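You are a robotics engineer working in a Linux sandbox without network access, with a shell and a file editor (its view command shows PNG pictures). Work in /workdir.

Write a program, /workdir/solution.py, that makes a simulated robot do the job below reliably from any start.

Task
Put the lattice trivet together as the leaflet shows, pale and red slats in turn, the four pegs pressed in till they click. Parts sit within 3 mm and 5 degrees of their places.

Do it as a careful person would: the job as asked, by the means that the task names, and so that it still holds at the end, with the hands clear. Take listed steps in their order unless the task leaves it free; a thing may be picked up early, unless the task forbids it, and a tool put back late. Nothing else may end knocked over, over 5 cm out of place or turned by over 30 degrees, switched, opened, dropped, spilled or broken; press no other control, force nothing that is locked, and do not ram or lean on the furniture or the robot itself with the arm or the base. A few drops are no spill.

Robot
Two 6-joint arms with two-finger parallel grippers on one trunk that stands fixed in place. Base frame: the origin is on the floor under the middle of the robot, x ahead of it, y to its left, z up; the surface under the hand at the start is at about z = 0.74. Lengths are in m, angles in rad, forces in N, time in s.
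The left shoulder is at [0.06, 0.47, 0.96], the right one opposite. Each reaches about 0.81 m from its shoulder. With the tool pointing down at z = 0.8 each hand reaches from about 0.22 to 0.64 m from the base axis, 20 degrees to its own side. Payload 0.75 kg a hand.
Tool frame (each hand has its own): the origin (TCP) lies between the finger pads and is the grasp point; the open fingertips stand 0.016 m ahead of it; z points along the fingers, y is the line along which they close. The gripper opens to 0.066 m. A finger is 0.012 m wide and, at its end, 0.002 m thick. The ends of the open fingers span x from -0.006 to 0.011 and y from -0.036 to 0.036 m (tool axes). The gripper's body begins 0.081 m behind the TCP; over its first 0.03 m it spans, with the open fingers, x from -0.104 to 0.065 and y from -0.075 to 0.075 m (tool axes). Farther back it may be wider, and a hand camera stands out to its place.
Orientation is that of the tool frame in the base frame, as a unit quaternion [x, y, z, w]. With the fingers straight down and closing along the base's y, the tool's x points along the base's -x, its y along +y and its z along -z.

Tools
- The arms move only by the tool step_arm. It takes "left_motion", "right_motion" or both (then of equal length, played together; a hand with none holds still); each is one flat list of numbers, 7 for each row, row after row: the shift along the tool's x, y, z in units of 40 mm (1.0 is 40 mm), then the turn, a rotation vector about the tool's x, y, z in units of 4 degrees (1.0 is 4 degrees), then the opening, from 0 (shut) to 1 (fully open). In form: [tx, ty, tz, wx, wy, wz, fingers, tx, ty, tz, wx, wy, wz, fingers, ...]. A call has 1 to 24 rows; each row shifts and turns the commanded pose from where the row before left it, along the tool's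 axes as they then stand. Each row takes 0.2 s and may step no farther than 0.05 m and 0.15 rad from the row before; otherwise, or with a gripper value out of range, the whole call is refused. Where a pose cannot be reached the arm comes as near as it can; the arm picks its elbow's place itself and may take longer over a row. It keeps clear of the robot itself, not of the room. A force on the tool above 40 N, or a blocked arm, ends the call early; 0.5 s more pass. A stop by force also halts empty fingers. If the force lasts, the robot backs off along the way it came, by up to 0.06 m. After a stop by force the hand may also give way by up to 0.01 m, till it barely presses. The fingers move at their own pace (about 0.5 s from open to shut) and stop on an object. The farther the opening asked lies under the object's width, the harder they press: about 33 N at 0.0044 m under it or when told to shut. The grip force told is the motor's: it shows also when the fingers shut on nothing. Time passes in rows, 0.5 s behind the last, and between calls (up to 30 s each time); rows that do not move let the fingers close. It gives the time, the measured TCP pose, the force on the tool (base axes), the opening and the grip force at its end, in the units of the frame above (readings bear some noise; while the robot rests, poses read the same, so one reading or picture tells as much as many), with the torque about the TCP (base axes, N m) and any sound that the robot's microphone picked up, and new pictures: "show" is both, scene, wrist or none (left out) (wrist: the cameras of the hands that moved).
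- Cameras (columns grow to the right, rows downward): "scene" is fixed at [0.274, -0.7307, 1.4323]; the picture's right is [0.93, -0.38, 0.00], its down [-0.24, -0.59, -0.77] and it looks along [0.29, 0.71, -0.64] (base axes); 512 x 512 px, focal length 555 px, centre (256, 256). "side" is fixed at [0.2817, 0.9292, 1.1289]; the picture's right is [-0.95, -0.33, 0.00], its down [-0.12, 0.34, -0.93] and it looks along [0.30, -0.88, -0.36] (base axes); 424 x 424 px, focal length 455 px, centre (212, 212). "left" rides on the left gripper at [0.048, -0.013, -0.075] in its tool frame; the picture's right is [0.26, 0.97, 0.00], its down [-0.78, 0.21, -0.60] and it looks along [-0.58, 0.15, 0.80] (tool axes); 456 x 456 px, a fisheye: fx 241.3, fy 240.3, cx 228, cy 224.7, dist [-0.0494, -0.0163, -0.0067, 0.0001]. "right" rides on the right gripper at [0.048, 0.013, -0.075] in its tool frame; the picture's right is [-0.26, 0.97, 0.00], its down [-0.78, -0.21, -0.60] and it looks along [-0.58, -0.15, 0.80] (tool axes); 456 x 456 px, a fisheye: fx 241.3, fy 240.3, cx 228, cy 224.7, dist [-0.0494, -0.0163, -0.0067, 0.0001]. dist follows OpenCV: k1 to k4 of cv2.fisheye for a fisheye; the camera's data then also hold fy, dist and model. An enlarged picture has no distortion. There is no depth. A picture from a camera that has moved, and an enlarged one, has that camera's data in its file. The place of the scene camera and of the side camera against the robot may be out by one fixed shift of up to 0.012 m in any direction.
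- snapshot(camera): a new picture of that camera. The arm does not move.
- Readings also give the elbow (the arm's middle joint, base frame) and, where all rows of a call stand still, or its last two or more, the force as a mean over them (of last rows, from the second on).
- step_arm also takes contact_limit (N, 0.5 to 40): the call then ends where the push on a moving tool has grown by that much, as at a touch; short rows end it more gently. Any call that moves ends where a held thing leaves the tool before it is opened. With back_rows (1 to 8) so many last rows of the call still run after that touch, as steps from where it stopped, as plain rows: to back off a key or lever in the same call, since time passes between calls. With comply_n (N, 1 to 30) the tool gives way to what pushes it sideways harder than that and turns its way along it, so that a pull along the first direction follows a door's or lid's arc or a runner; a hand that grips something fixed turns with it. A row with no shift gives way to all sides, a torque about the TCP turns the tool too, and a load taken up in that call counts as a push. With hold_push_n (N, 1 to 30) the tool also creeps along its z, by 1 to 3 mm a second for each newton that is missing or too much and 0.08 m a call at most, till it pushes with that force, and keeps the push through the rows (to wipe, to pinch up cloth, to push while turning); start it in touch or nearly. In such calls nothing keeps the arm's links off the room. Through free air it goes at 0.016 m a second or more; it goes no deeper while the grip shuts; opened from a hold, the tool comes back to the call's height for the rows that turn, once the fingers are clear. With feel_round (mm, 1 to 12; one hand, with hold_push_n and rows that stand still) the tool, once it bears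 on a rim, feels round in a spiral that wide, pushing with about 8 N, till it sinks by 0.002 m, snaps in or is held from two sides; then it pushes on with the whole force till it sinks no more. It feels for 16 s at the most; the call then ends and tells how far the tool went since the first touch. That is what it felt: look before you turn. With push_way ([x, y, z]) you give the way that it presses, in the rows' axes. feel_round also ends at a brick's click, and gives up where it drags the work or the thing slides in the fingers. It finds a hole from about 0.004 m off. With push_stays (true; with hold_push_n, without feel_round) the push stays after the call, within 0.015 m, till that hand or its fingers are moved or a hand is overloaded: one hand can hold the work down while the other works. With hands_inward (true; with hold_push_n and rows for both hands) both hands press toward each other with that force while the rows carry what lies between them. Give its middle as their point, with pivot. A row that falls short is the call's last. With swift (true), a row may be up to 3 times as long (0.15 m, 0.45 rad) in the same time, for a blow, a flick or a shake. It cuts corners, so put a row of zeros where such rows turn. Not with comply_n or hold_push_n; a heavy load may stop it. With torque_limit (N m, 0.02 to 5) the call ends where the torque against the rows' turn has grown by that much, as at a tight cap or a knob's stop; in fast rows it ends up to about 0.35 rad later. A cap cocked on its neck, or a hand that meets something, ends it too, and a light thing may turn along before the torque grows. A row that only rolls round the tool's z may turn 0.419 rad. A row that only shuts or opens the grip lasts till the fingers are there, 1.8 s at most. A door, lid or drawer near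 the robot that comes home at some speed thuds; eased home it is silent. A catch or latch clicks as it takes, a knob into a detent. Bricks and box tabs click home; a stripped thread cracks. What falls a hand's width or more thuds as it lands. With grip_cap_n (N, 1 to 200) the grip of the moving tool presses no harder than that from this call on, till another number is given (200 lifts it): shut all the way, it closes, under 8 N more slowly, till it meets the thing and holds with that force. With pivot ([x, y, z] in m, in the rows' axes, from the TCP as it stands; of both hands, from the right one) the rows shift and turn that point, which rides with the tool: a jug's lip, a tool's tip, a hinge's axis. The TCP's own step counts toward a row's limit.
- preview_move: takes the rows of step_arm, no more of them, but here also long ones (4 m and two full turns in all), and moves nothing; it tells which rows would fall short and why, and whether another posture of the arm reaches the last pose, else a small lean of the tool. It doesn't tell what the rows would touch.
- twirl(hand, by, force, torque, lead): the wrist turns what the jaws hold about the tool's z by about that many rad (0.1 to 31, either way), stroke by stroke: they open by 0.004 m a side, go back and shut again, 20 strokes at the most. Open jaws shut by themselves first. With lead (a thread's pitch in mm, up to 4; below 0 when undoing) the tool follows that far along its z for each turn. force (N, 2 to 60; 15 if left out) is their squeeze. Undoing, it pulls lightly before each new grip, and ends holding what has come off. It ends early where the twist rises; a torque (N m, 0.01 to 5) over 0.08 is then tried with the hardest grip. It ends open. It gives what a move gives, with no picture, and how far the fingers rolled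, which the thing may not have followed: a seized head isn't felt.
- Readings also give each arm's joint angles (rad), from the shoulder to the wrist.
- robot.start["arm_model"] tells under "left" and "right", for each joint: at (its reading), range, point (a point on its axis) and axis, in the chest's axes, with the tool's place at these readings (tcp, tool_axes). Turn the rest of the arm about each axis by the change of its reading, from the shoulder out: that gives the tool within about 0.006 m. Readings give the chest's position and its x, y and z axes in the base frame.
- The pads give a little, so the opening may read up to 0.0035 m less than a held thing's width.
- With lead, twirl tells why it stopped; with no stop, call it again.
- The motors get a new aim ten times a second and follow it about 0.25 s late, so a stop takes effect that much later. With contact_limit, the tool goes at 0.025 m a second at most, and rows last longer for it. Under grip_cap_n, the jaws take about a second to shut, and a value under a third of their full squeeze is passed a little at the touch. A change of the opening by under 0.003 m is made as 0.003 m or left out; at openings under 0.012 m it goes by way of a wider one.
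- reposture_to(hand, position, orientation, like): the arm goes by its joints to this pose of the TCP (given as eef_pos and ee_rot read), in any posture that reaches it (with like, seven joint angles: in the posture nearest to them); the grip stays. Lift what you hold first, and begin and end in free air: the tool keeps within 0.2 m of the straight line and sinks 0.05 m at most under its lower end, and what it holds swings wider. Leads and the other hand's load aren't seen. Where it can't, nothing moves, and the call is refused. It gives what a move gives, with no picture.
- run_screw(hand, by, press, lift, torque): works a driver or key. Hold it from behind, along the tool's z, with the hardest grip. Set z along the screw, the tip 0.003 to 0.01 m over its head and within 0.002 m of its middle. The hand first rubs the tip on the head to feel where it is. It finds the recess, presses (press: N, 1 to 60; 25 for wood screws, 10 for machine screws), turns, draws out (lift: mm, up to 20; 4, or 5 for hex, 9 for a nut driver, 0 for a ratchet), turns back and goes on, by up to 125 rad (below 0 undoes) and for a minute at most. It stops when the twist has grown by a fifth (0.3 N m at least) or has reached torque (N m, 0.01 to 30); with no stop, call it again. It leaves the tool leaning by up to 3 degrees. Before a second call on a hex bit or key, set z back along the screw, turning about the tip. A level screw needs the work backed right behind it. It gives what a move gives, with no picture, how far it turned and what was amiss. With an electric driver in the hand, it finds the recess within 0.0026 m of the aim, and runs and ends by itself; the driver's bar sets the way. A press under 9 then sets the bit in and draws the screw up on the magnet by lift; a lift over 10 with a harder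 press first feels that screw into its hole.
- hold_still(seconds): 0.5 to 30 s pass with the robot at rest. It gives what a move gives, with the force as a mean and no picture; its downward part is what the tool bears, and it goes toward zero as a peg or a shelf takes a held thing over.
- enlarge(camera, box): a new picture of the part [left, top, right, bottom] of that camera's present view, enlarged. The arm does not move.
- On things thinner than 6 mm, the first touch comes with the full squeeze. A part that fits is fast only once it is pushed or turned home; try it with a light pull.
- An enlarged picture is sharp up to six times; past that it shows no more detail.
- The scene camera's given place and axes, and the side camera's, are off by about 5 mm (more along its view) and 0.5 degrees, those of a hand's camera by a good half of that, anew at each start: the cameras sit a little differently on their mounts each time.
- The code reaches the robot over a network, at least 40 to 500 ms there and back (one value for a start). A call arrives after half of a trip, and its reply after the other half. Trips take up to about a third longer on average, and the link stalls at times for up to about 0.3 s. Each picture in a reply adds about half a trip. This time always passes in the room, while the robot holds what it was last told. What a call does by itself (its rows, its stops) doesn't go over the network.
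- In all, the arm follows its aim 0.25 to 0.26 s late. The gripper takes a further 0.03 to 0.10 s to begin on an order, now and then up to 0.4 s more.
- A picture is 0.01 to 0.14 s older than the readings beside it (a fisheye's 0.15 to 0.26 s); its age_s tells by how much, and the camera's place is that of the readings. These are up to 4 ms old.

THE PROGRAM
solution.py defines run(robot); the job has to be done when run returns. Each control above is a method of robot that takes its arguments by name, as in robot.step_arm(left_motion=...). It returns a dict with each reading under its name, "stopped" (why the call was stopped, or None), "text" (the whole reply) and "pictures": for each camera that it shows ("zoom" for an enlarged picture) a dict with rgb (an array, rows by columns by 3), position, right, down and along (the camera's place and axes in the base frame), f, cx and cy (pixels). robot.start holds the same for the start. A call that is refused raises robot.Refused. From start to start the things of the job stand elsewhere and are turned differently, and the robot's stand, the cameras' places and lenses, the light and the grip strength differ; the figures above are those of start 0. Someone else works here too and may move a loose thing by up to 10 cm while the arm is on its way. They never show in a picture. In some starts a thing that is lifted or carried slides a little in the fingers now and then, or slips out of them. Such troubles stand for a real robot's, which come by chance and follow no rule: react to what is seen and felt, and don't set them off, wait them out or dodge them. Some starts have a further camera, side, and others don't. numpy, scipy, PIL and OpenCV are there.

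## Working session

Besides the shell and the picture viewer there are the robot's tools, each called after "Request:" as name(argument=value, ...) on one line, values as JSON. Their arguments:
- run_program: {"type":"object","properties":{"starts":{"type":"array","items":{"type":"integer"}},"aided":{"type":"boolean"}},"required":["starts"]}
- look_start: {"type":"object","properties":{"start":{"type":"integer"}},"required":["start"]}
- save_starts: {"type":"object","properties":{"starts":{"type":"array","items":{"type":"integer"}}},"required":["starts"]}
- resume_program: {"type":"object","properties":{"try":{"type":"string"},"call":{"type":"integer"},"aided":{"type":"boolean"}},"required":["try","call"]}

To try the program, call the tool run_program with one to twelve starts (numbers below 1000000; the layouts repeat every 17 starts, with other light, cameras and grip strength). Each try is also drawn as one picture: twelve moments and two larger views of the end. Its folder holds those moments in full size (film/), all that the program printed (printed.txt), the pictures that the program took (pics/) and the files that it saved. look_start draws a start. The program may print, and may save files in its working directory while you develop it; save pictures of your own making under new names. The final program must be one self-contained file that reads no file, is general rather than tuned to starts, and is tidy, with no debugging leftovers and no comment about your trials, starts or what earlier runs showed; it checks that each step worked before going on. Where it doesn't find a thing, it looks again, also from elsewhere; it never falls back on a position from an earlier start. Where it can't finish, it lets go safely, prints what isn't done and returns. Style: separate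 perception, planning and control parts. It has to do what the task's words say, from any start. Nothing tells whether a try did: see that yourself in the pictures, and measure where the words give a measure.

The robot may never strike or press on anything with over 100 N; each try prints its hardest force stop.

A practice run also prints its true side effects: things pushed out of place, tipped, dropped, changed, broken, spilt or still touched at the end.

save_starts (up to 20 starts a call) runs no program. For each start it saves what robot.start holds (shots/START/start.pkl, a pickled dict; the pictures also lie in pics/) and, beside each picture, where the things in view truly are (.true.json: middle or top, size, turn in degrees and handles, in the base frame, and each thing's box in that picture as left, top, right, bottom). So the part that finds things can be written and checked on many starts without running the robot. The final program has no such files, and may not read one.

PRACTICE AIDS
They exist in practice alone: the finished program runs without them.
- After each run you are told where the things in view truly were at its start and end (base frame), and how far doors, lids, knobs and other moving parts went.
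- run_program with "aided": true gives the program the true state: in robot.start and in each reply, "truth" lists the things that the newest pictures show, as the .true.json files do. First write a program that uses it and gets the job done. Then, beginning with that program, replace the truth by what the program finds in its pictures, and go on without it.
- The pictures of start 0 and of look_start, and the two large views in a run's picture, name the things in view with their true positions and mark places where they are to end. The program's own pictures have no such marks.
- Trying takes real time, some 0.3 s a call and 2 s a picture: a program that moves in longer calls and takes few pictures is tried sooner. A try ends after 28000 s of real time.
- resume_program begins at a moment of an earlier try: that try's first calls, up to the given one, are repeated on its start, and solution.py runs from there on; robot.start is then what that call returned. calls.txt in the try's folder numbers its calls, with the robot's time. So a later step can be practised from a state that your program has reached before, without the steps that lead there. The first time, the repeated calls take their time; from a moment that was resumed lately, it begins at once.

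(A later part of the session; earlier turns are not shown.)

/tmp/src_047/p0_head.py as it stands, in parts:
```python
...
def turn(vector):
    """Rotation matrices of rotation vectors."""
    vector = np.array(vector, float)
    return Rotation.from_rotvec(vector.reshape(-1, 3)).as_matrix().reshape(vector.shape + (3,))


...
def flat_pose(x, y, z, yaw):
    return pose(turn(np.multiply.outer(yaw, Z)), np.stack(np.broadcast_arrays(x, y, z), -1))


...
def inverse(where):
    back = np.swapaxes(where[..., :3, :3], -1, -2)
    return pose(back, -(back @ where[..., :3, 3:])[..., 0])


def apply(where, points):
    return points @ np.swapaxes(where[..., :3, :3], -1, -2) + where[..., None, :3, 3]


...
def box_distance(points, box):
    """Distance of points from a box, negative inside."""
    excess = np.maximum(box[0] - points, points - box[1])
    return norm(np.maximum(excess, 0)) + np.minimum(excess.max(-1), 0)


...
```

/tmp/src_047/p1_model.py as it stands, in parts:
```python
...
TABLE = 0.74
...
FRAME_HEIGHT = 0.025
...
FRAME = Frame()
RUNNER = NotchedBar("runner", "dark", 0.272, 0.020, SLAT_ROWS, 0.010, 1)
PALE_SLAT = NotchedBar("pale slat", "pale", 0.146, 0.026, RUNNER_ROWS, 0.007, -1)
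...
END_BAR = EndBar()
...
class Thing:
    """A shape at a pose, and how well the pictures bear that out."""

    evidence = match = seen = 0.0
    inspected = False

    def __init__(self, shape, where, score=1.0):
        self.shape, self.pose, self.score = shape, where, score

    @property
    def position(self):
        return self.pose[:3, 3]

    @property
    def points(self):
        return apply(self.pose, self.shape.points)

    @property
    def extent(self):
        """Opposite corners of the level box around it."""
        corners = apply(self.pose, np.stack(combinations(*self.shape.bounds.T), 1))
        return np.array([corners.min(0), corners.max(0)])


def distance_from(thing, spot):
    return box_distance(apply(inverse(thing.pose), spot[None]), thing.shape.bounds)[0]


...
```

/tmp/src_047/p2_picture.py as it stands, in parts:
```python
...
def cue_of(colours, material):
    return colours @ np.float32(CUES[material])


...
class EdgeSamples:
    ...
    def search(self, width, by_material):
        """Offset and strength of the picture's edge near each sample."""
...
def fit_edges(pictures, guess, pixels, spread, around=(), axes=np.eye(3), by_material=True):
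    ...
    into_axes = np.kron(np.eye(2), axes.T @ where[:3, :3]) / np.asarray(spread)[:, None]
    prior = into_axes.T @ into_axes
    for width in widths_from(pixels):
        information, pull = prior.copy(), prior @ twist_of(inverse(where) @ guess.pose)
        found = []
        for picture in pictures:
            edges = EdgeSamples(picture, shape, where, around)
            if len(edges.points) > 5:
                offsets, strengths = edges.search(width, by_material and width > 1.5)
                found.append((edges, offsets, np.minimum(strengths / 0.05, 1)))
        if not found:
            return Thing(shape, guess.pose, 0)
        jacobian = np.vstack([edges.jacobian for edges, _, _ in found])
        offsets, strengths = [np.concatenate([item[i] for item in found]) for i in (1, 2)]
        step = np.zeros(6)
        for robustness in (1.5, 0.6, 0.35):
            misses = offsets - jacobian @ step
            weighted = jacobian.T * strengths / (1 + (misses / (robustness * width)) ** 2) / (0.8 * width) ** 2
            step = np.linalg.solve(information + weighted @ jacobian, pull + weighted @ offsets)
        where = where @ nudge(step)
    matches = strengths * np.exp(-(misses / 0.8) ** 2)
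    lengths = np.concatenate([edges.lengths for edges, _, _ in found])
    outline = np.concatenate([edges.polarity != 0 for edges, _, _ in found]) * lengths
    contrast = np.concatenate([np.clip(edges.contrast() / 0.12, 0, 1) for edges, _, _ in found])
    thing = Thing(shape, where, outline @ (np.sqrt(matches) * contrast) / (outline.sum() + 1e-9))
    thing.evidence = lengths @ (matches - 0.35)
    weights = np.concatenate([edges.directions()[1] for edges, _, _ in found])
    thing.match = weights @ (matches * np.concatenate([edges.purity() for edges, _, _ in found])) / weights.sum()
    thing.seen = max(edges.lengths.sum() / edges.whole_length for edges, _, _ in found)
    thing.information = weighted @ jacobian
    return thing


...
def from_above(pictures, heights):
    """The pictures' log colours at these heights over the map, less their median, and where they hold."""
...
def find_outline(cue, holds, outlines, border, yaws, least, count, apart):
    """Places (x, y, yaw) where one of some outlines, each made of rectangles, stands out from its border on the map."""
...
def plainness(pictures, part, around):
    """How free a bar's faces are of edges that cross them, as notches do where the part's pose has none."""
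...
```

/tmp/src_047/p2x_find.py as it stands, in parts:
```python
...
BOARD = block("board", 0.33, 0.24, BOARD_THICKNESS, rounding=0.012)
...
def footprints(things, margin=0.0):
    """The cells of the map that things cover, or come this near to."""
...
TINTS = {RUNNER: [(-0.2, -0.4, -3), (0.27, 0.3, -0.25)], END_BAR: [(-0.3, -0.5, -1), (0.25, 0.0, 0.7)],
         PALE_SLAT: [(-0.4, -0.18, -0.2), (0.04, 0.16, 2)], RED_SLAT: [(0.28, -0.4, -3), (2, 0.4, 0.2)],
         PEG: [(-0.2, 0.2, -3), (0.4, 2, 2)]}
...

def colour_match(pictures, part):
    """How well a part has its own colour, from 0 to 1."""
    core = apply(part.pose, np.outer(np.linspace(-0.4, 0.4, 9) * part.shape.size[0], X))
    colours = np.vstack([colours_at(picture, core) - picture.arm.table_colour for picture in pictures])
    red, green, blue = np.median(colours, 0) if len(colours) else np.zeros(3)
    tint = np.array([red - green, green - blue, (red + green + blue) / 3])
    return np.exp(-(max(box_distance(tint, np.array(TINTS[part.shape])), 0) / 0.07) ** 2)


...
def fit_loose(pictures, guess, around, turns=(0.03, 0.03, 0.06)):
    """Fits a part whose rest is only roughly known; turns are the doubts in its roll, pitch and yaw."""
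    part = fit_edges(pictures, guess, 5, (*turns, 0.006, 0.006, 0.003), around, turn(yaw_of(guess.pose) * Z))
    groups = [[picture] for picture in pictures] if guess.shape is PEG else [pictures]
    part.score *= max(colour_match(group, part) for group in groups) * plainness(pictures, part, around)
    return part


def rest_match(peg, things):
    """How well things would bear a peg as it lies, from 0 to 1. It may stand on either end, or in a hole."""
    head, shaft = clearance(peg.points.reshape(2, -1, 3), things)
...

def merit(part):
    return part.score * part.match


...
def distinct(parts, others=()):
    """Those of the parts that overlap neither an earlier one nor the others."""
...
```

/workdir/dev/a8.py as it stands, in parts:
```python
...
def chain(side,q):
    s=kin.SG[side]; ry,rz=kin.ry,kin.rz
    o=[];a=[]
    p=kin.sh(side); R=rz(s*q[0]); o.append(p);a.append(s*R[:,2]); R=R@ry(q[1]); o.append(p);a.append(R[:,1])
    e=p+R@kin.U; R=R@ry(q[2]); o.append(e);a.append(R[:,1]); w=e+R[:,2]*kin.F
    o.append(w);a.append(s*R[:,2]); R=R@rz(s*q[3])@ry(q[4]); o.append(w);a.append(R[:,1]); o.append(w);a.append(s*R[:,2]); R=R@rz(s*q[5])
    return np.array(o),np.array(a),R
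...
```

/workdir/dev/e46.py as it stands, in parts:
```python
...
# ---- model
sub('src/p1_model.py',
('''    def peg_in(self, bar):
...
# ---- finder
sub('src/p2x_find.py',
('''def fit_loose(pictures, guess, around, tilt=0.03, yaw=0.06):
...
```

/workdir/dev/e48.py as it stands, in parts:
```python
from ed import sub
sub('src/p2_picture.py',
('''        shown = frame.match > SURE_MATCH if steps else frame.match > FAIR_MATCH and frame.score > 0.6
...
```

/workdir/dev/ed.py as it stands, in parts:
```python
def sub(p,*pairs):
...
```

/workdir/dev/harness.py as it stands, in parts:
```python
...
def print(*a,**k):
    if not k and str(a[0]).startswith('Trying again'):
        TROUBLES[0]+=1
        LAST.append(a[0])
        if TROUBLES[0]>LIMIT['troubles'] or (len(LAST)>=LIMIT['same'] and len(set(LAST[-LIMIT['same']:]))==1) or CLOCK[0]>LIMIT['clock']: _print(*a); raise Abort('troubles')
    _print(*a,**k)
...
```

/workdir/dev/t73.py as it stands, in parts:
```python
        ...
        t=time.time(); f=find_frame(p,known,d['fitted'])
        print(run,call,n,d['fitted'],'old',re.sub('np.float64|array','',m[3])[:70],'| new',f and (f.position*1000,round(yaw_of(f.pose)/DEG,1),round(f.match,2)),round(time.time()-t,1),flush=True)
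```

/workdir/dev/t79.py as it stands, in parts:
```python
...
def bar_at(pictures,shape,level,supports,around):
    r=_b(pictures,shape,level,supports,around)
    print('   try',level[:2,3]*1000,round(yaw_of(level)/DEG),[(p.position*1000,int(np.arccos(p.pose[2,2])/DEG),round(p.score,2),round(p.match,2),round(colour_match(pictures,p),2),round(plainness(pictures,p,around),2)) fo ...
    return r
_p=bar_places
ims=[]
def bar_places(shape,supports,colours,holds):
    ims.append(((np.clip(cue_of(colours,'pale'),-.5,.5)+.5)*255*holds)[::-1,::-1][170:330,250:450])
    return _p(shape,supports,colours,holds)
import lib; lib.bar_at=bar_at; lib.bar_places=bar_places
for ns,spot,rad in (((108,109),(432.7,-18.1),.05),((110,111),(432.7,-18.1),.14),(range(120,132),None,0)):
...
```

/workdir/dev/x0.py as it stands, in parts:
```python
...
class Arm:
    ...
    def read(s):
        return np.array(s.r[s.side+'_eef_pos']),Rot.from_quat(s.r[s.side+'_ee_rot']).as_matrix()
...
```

```bash
cd /workdir; cat > dev/e49.py <<'E'
from ed import sub
sub('src/p1_model.py',('evidence = match = seen = 0.0','evidence = match = seen = boldness = 0.0'))
sub('src/p2_picture.py',
('''                offsets, strengths = edges.search(width, by_material and width > 1.5)
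                found.append((edges, offsets, np.minimum(strengths / 0.05, 1)))
''','''                found.append((edges, *edges.search(width, by_material and width > 1.5)))
'''),
('''        offsets, strengths = [np.concatenate([item[i] for item in found]) for i in (1, 2)]
        step = np.zeros(6)
''','''        offsets, slopes = [np.concatenate([item[i] for item in found]) for i in (1, 2)]
        step, strengths = np.zeros(6), np.minimum(slopes / 0.05, 1)
'''),
('''    thing.seen = max(edges''','''    thing.boldness = weights @ np.minimum(slopes / 0.15, 1) / weights.sum()
    thing.seen = max(edges'''))
sub('src/p2x_find.py',
('''def colour_match(pictures, part):''','''def off_colour(colours, shape):
    """How far log colours, less the table's, lie from those that a shape may have."""
    red, green, blue = np.moveaxis(colours, -1, 0)
    tints = np.stack([red - green, green - blue, (red + green + blue) / 3], -1)
    return np.maximum(box_distance(tints, np.array(TINTS[shape])), 0)


def colour_match(pictures, part):'''),
('''    red, green, blue = np.median(colours, 0) if len(colours) else np.zeros(3)
    tint = np.array([red - green, green - blue, (red + green + blue) / 3])
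    return np.exp(-(max(box_distance(tint, np.array(TINTS[part.shape])), 0) / 0.07) ** 2)
''','''    return np.exp(-(off_colour(np.median(colours, 0) if len(colours) else np.zeros(3), part.shape) / 0.07) ** 2)
'''),
('''    """Fits a part whose rest is only roughly known; turns are the doubts in its roll, pitch and yaw."""
''','''    """Fits a part whose rest is only roughly known; turns are the doubts in its roll, pitch and yaw.

    The light stripes in wood look like pale slats, but for their faint edges.
    """
'''),
('''* plainness(pictures, part, around)
    return part


def rest_match''','''* plainness(pictures, part, around)
    part.score *= np.clip(part.boldness / 0.3 - 1, 0, 1) if guess.shape is PALE_SLAT else 1
    return part


def rest_match'''),
(('def bar_places(','def merit'),'''def bar_places(shape, maps):
    """Level places where maps, each a cue and where that holds, suggest a bar; from each map in turn."""
    half = shape.size[0] / 2
    outlines = [[(0, half, width)] for width in {RUNNER: [0.008], END_BAR: [0.013]}.get(shape, [0.008, 0.013])]
    yaws = np.linspace(0, np.pi, int(300 * half), endpoint=False)
    places = [find_outline(cue, holds, outlines, 0.012, yaws, 0.02, 50, 0.016) for cue, holds in maps]
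    return [flat_pose(x, y, 0, yaw) for x, y, yaw in filter(None, itertools.chain(*itertools.zip_longest(*places)))]


def places_on_table(shape, supports, colours, holds):
    """Where a bar may lie beside the frame: by its colour, and a pale one also by how it stands out near a board."""
    maps = [(np.clip(cue_of(colours, shape.material), -0.15, 0.4), holds)]
    if shape is PALE_SLAT:
        near = footprints([thing for thing in supports if thing.shape is BOARD], 0.06)
        maps.append((np.clip(cue_of(colours, "grey") + cue_of(colours, "pale") / 2, -0.6, 0.6), holds * near))
    frame = next(thing for thing in supports if thing.shape is FRAME)
    return [level for level in bar_places(shape, maps) if distance_from(frame, level[:3, 3] + TABLE * Z) > 0.005]


def places_on_frame(shape, supports, pictures, holds):
    """Where a bar may lie in or on the frame, or lean on it, apart from its likes that are fitted."""
    frames = [thing for thing in supports if thing.shape is FRAME]
    colours, shown = from_above(pictures, TABLE + FRAME_HEIGHT + 0.008)
    cue = np.clip(cue_of(colours, shape.material), -0.15, 0.4) - np.minimum(2 * off_colour(colours, shape), 0.4)
    free = holds * shown * footprints(frames, 0.1) * ~footprints([thing for thing in supports if thing.shape is shape], 0.004)
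    return [level for level in bar_places(shape, [(np.float32(cue), free)])
            if distance_from(frames[0], level[:3, 3] + TABLE * Z) < 0.06]


def find_bars(shape, supports, pictures, colours, holds, around, count):
    """Bars that stand, lie or lean, on the table and then on the frame."""
    found = []
    for places, tries in ((places_on_table(shape, supports, colours, holds), count + 7),
                          (places_on_frame(shape, supports, pictures, holds), 5)):
        tried = []
        for level in places:
            sure = [part for part in found if merit(part) > 0.5]
            taken = [np.abs(apply(inverse(level), part.position[None])[0, :2]) < (shape.size[0] / 2, 0.012) for part in sure]
            taken += [np.abs((inverse(level) @ other)[[0, 1, 1], [3, 3, 0]]) < (0.008, 0.005, 0.08) for other in tried]
            if len(sure) < count and len(tried) < tries and not any(map(all, taken)):
                found = distinct(sorted(found + bar_at(pictures, shape, level, supports, around), key=merit, reverse=True))
                tried.append(level)
    return found


'''))
E
cd dev; python3 e49.py; grep -n "def box_distance" -A6 ../src/p0_head.py; python3 - <<'E'
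s=open('t79.py').read()
s=s[:s.index('_p=bar_places')]+'''_p=bar_places
ims=[]
def bar_places(shape,maps):
    if len(maps)==1: ims.append(((np.clip(maps[0][0],-.5,.5)+.5)*255*maps[0][1])[::-1,::-1][170:330,250:450])
    print(' maps',len(maps)); return _p(shape,maps)
'''+s[s.index('import lib;'):]
s=s.replace("round(p.match,2),","round(p.match,2),round(p.boldness,2),")
open('t79.py','w').write(s)
E
python3 t79.py | sed 's/np.float64//g; s/array//g'
```

```text
111:def box_distance(points, box):
112-    """Distance of points from a box, negative inside."""
113-    excess = np.maximum(box[0] - points, points - box[1])
114-    return norm(np.maximum(excess, 0)) + np.minimum(excess.max(-1), 0)
115-
116-
117-def first_hit(eye, points, boxes):
 maps 2
 maps 1
   try [ 506. -120.] 9 [(([ 496.83, -109.96,  772.28]), 17, (0.01), (0.2), (0.32), (1.0), (0.93))]
   try [488.   4.] 26 [(([499.09,  -0.81, 764.37]), 90, (0.19), (0.35), (0.5), (1.0), (0.99))]
   try [478.  44.] 77 [(([480.39,  34.73, 761.17]), 89, (0.0), (0.25), (0.31), (1.0), (0.87))]
   try [492.  70.] 69 [(([495.66,  62.22, 747.34]), 90, (0.0), (0.23), (0.15), (1.0), (0.96))]
   try [536. -72.] 86 [(([530.29, -67.83, 744.78]), 90, (0.0), (0.21), (0.17), (1.0), (1.0))]
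   try [454.  88.] 0 [(([445.34,  80.13, 769.65]), 166, (0.01), (0.26), (0.33), (1.0), (0.78))]
   try [458. -16.] 17 [(([457.08, -16.22, 771.18]), 89, (0.58), (0.56), (0.94), (1.0), (1.0))]
   try [376.  14.] 111 [(([376.46,  26.48, 768.53]), 91, (0.16), (0.34), (0.49), (0.78), (0.7))]
   try [420. -28.] 17 [(([413.33, -27.74, 770.87]), 89, (0.5), (0.55), (0.78), (1.0), (0.97))]
   try [344. -12.] 111 [(([346.51,  -8.76, 785.24]), 90, (0.0), (0.44), (0.44), (0.01), (0.77))]
   try [384. -46.] 26 [(([384.1 , -37.77, 765.92]), 88, (0.22), (0.42), (0.67), (1.0), (0.95))]
(108, 109) 1 11.711909055709839
 maps 2
 maps 1
   try [506. 182.] 0 [(([493.4 , 180.28, 766.16]), 0, (0.12), (0.39), (0.49), (1.0), (0.8))]
   try [ 460. -160.] 86 [(([ 448.27, -154.32,  767.09]), 90, (0.17), (0.25), (0.5), (1.0), (0.77))]
   try [ 452. -238.] 86 [(([ 442.11, -237.65,  755.25]), 91, (0.21), (0.25), (0.5), (0.88), (1.0))]
   try [ 508. -134.] 9 [(([ 496.91, -145.52,  765.11]), 171, (0.02), (0.4), (0.36), (1.0), (0.79))]
   try [ 576. -158.] 34 [(([ 586.37, -142.31,  756.07]), 90, (0.0), (0.27), (0.18), (1.0), (0.97))]
   try [502. 142.] 171 [(([522.62, 156.89, 750.7 ]), 90, (0.06), (0.49), (0.42), (1.0), (0.99))]
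   try [ 518. -178.] 0 [(([ 503.44, -179.3 ,  758.19]), 91, (0.19), (0.31), (0.44), (1.0), (0.84))]
   try [490.   4.] 26 [(([489.49,  -6.2 , 772.12]), 9, (0.13), (0.3), (0.43), (1.0), (0.9))]
   try [456. -16.] 17 [(([456.46, -17.06, 772.03]), 88, (0.66), (0.73), (0.96), (1.0), (1.0))]
   try [374.  20.] 120 [(([376.35,  24.43, 764.27]), 90, (0.12), (0.34), (0.55), (0.53), (0.62))]
   try [382. -48.] 26 [(([388.69, -45.78, 773.59]), 1, (0.22), (0.37), (0.58), (1.0), (0.79))]
   try [342. -10.] 120 [(([347.8 , -20.67, 776.51]), 89, (0.06), (0.32), (0.56), (0.28), (0.7))]
   try [300. -28.] 111 [(([307.17, -34.21, 769.41]), 88, (0.18), (0.32), (0.54), (0.95), (0.78))]
(110, 111) 1 14.579792499542236
 maps 2
 maps 1
   try [462. 304.] 94 [(([446.37, 320.7 , 758.06]), 90, (0.01), (0.3), (0.32), (0.24), (1.0))]
   try [ 456. -330.] 86 [(([ 459.99, -330.3 ,  756.  ]), 90, (0.0), 0.0, 0.0, (1.0), (1.0))]
   try [ 454. -378.] 86 [(([ 453.01, -405.34,  746.13]), 90, (0.0), (0.32), (0.18), (1.0), (1.0))]
   try [ 458. -272.] 86 [(([ 449.72, -266.03,  755.64]), 90, (0.0), (0.2), (0.18), (1.0), (1.0))]
   try [ 748. -370.] 163 [(([ 735.45, -361.6 ,  763.42]), 179, (0.01), (0.33), (0.34), (1.0), (0.87))]
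   try [ 740. -320.] 34 [(([ 752.18, -336.34,  752.31]), 89, (0.34), (0.5), (0.57), (0.79), (0.92))]
   try [ 350. -536.] 86 [(([ 350.21, -534.32,  747.32]), 89, (0.0), (0.31), (0.13), (1.0), (1.0))]
   try [634. 396.] 0 [(([631.89, 391.8 , 786.15]), 6, (0.29), (0.48), (0.67), (1.0), (0.78))]
   try [456. -18.] 17 [(([456.45, -16.11, 771.01]), 91, (0.79), (0.76), (0.95), (1.0), (1.0))]
range(120, 132) 1 19.888646602630615
```

View /workdir/pics/m.png

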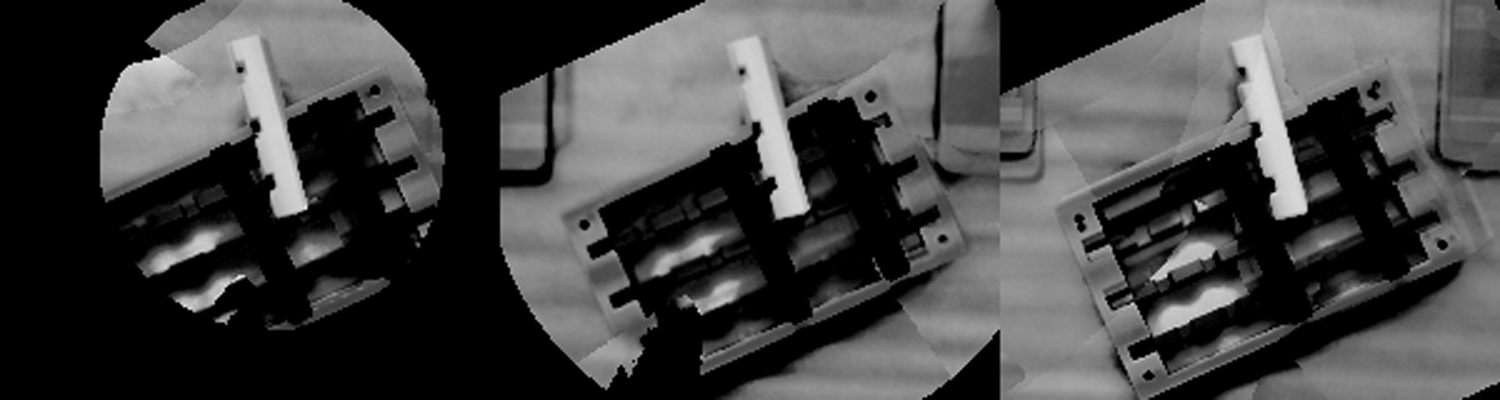

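```bash
cd /workdir; for s in 105; do grep -n "TROUBLE" runs/047_start$s/notes.txt | cut -c1-100; done; grep -E "TROUBLE|PICK peg| fit peg|aim|probe|press|touch|bar \[|search|pick peg|seat (8|9|1.)|gap" runs/047_start105/notes.txt | awk -F'[# ]' '$2>=860' | sed 's/np.float64//g; s/array//g; s/  */ /g' | cut -c1-170 | grep -v reply | uniq -w 6 | head -150
```

```text
270:#431  TROUBLE the fingers missed their hold 
370:#568  TROUBLE the peg sits askew in the fingers 
506:#764  TROUBLE the peg does not click in 
587:#870  TROUBLE the peg does not click in 
892:#1259  TROUBLE the peg does not click in 
907:#1277  TROUBLE the peg is not where it was 
916:#1289  TROUBLE the peg is not where it was 
935:#1349  TROUBLE the peg is not where it was 
950:#1366  TROUBLE the peg sits askew in the fingers 
#870 TROUBLE the peg does not click in 
#876 [n175] search [233. -45.9 760. ] 0.050 [('peg', ([229., -46., 795.]), 8, 0.8, 0.88)]
#883 [n177] seat 8 0.693 0.661 [49.8 6.4 7. 0.6 -1.3 -0.4]
#883 PICK peg right [229.2 -45.8 795.4] 0.004 0.018 0.018 2.609 [ 2.5 -0. 9. ]
#888 [n179] pick peg 0.895 0.838 0.597 [ -4.3 -5.7 -29.5 -0.3 -0.2 0.3]
#892 gap 0.016
#895 fit peg 12 0.000 right 8.302
#904 [n182] seat 9 0.736 0.751 [54. 3.7 -1.9 2.1 0.9 -0.7]
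#915 aim [ 0.1 -0.7 6. ] [ 0.7 -0. ] [-0.3 -1.2 -0.7]
#920 bar [ 1.4 0.4 -4.8] [1.5 0.9 3.1]
#923 probe [-0.1 -0.7 6.8] [0. 0. 0.] [0.8 1.1 5.4]
#925 probe [-0.5 -0.8 6.3] [0. 0. 0.] [9.4 7. 1.1]
#929 probe [ 1. -2.8 4.1] [2.8 0. 0. ] [-2.3 -1.5 3.8]
#936 press right 0.086
#939 touch [ 1.2 3.4 15.5] [-2.5 -1.1 1.5]
#958 press right 0.213
#961 touch [ 1.5 1.8 13. ] [-3.2 -2.5 0.1]
#982 [n191] seat 9 0.701 0.617 [45.2 -3.7 -5.8 -0.3 -0. -0.8]
#989 [n193] search [644. 433.8 760. ] 0.045 [('peg', ([646., 433., 750.]), 98, 0.66, 0.83)]
#989 PICK peg left [645.9 432.5 749.6] 1.124 0.018 0.018 15.206 [ 2.5 -0. 13. ]
#992 [n195] pick peg 0.496 0.766 0.826 [-18.3 -8. -2.3 1.1 0.9 -0.7]
#996 gap 0.016
#1011 gap 0.016
#1017 fit peg 10 0.000 right 7.169
#1025 [n203] seat 8 0.708 0.698 [48.4 0.4 29.2 -0.6 -2.5 -1.1]
#1036 aim [0. 0. 6.] [0.8 0. ] [1. 0.3 1.6]
#1038 bar [-0.2 0. -5.5] [-1.4 0.5 3.3]
#1041 probe [-0.5 -0.6 3.9] [ 0. -0. -0.] [ 0.1 -1.8 2.5]
#1043 probe [-0.4 -1.5 1.9] [ 0. -0. -0.] [ 5.1 8.8 -3.4]
#1051 press right 0.279
#1054 touch [ 0.6 0.7 10.3] [-1.1 -2. -0.6]
#1068 [n211] seat 8 0.560 0.534 [42.6 -4.8 1.6 -0.6 -0.3 -0.6]
#1074 [n213] search [521.3 391.4 760. ] 0.045 [('peg', ([522., 389., 784.]), 1, 0.51, 0.74)]
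#1077 [n215] pick peg 0.645 0.727 0.633 [ 4.3 -4.9 12.9 0.6 -0.6 -0.8]
#1081 gap 0.017
#1084 fit peg 13 1.194 left 26.941
#1092 [n218] seat 9 0.678 0.768 [42.9 -8.3 -3.5 -0.7 0.4 -0.4]
#1108 aim [-8.1 -1.4 15.5] [-0.2 -0.1] [-9.3 2.1 2.7]
#1116 aim [ 8.3 -2.7 -0.2] [0.4 0.6] [ 0. -2. 0.1]
#1122 aim [-9.8 10.2 5.9] [ 1.8 -0.2] [-9.1 8.1 -0.8]
#1130 aim [ 8.1 -7.5 8.2] [-2.1 0.2] [-0.7 -0.8 -0.3]
#1135 bar [ 0.2 0.9 -4.1] [-5.8 6.7 2.4]
#1138 probe [-1.3 0.5 11.3] [ 0. -0. -0.] [-2.7 3.6 9.6]
#1140 probe [-2. 1.4 11. ] [ 0. -0. -0.] [ 7.9 -10.4 1. ]
#1144 probe [-2.5 2.9 -2.1] [ 2.5 -0.7 -0. ] [-2.3 4.2 3.6]
#1146 probe [ 1.9 2.4 -8.5] [ 2.5 -0.7 -0. ] [ 11.1 -10.6 -3.1]
#1150 fit peg 13 1.042 left 30.786
#1158 [n237] seat 9 0.731 0.756 [34.5 -5.6 80.7 -1.2 5.7 -0.4]
#1175 aim [ 4.7 -2.9 10.9] [-0.8 0.6] [ 3.8 -2.6 1. ]
#1184 aim [-2.6 1. 5.8] [-0.1 -0.2] [ 1.3 -1.9 0.5]
#1193 aim [ 0.9 -0.6 10.1] [-0.9 1. ] [ 1.1 -0.2 0.3]
#1198 bar [-0.2 1.9 -5.2] [ 0.6 -2.1 2.6]
#1201 probe [-3.3 5.3 -4.4] [ 0. -0. -0.] [ 0.4 -0.8 1.2]
#1203 probe [ -3.3 5.4 -14.2] [ 0. -0. -0.] [ 4.9 -6.7 -5.2]
#1207 fit peg 13 1.053 left 40.667
#1215 [n253] seat 9 0.728 0.763 [36.5 -5.4 79.8 -1.1 5.7 -0.5]
#1229 aim [-0.4 -0.3 6.6] [ 0.3 -0.1] [-0.5 2. -0.4]
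#1234 bar [ 0.8 -0.8 -3.3] [-1.6 0.4 1.6]
#1237 probe [0.1 4.1 0.8] [ 0. -0. -0.] [ 1.5 -0.8 2. ]
#1244 press left 24.925
#1247 touch [-0.1 -0.3 0.4] [ 0.9 -1.1 2.2]
#1253 press left 25.031
#1256 touch [-0.1 -0.2 0.9] [ 2.7 -2.3 2.5]
#1259 TROUBLE the peg does not click in 
#1265 [n263] search [517.2 14.6 760. ] 0.050 [('peg', ([530., 38., 747.]), 76, 0.53, 0.64)]
#1273 [n265] seat 9 0.682 0.732 [44.8 -5.5 84.6 -0.8 5.5 -0.8]
#1277 [n267] pick peg 0.000 0.000 0.000 [0. 0. 0. 0. 0. 0.]
#1284 [n268] search [529.7 38.4 760. ] 0.050 [('peg', ([530., 36., 745.]), 77, 0.5, 0.66)]
#1289 [n270] pick peg 0.000 0.000 0.000 [0. 0. 0. 0. 0. 0.]
#1297 [n271] search [529.7 36. 760. ] 0.050 [('peg', ([529., 39., 749.]), 77, 0.55, 0.64)]
#1345 [n286] search [530.3 40.5 760. ] 0.045 [('peg', ([530., 39., 751.]), 77, 0.53, 0.63)]
#1349 [n288] pick peg 0.000 0.000 0.000 [0. 0. 0. 0. 0. 0.]
#1356 [n289] search [530. 38.9 760. ] 0.050 [('peg', ([530., 40., 750.]), 79, 0.56, 0.67)]
#1359 [n291] pick peg 0.505 0.680 0.826 [ -0.3 -18.9 -0.2 1.5 0.5 0.1]
#1363 gap 0.019
#1366 TROUBLE the peg sits askew in the fingers 
#1379 [n294] search [339.3 200.8 760. ] 0.050 [('peg', ([336., 221., 750.]), 78, 0.9, 0.84)]
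#1419 PICK peg left [335.5 221. 750.3] 0.411 0.018 0.018 36.732 [ 2.5 -0. 9. ]
#1423 [n309] pick peg 0.968 0.932 0.806 [ 2.4 -13.1 -0.9 -0. 0.8 0.1]
#1427 gap 0.016
#1430 fit peg 13 0.078 left 42.690
#1437 [n312] seat 9 0.693 0.742 [44.1 -7.1 49.5 -0.8 3. -1. ]
#1450 aim [ 2.7 -0.5 5.5] [ 0.8 -0.3] [ 1.4 -1.3 -1.8]
#1454 aim [-0.5 0.3 6.4] [ 0.9 -0.5] [ 1. -1.5 -1.4]
#1459 bar [-0.7 -0.1 -4.6] [-0.1 0.5 2.7]
#1462 probe [0.3 0.2 7.7] [ 0. -0. -0.] [ 4.3 -4.1 6.4]
#1464 probe [-0.5 0.8 5.3] [ 0. -0. -0.] [10. -7.9 -4.3]
#1471 press left 25.049
#1474 touch [ 1.4 -3.6 13.8] [-3.1 1.9 3.3]
#1491 [n322] seat 9 0.643 0.723 [40.3 -1.9 -2. -0.4 0.7 -0.4]
```

```bash
cd /workdir; ls; wc -l src/*; ls dev | head -150; cat dev/nt.sh
```

```text
__pycache__
build.py
dev
final.py
lay.py
notes.txt
pics
runs
shots
solution.py
src
start0
texts.txt
   125 src/p0_head.py
   426 src/p1_model.py
   498 src/p2_picture.py
   378 src/p2x_find.py
    83 src/p3_calib.py
   589 src/p4_plan.py
   195 src/p5_arm.py
   553 src/p6_skills.py
   220 src/p7_job.py
  3067 total
a1.py
a10.py
a2.py
a3.py
a4.py
a5.py
a6.py
a7.py
a8.py
a9.py
b1.py
b2.py
b3.py
b4.py
b5.py
c1.py
c2.py
c3.py
c4.py
c5.py
c6.py
c7.py
c8.py
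c9.py
cal10.pkl
cam0.py
d1.py
d10.py
d2.py
d3.py
d4.py
d5.py
d6.py
d7.py
d8.py
d9.py
e1.py
e10.py
e2.py
e3.py
e4.py
e46.py
e47.py
e48.py
e49.py
e5.py
e50.py
e6.py
e60.py
e61.py
e62.py
e63.py
e64.py
e65.py
e66.py
e7.py
e8.py
e9.py
ed.py
f1.py
f2.py
f3.py
f4.py
f5.py
f6.py
f7.py
f8.py
fit0.py
fix10.pkl
frames10.pkl
fx.py
g1.py
g10.py
g11.py
g12.py
g13.py
g14.py
g2.py
g3.py
g4.py
g5.py
g6.py
g7.py
g8.py
g9.py
h1.py
h2.py
h3.py
harness.py
kin.py
kin0.py
lay2.py
lib.py
m1.py
m10.py
m2.py
m3.py
m4.py
m5.py
m6.py
m7.py
m8.py
m9.py
mont.py
names.py
nn.py
nt.sh
nv.py
nz.py
p1.py
parts10.pkl
pg.py
poses4.pkl
pset.py
r1.py
r2.py
r3.py
r4.py
r5.py
r6.py
r7.py
res.py
res4.pkl
setup.py
sh.py
sp.py
st.py
surv.pkl
t1.py
t2.py
t3.py
t4.py
t5.py
t50.py
t51.py
t52.py
t6.py
t60.py
t61.py
t62.py
t63.py
t64.py
t65.py
t66.py
t67.py
t7.py
t70.py
t71.py
t72.py
t73.py
#!/bin/bash
# nt.sh RUN from to [width] [extra filter]
awk -v a=$2 -v b=$3 '{n=substr($1,2)+0} n>=a && n<=b' /workdir/runs/$1/notes.txt | grep -vE "   ease|  trivet|  spot|align${5:+|$5}" | sed -e 's/np.float64//g; s/array//g; s/  */ /g' | awk '{k=$0; sub(/\[n[0-9]+\]/,"",k)} k!=p {print} {p=k}' | cut -c1-${4:-170}
```

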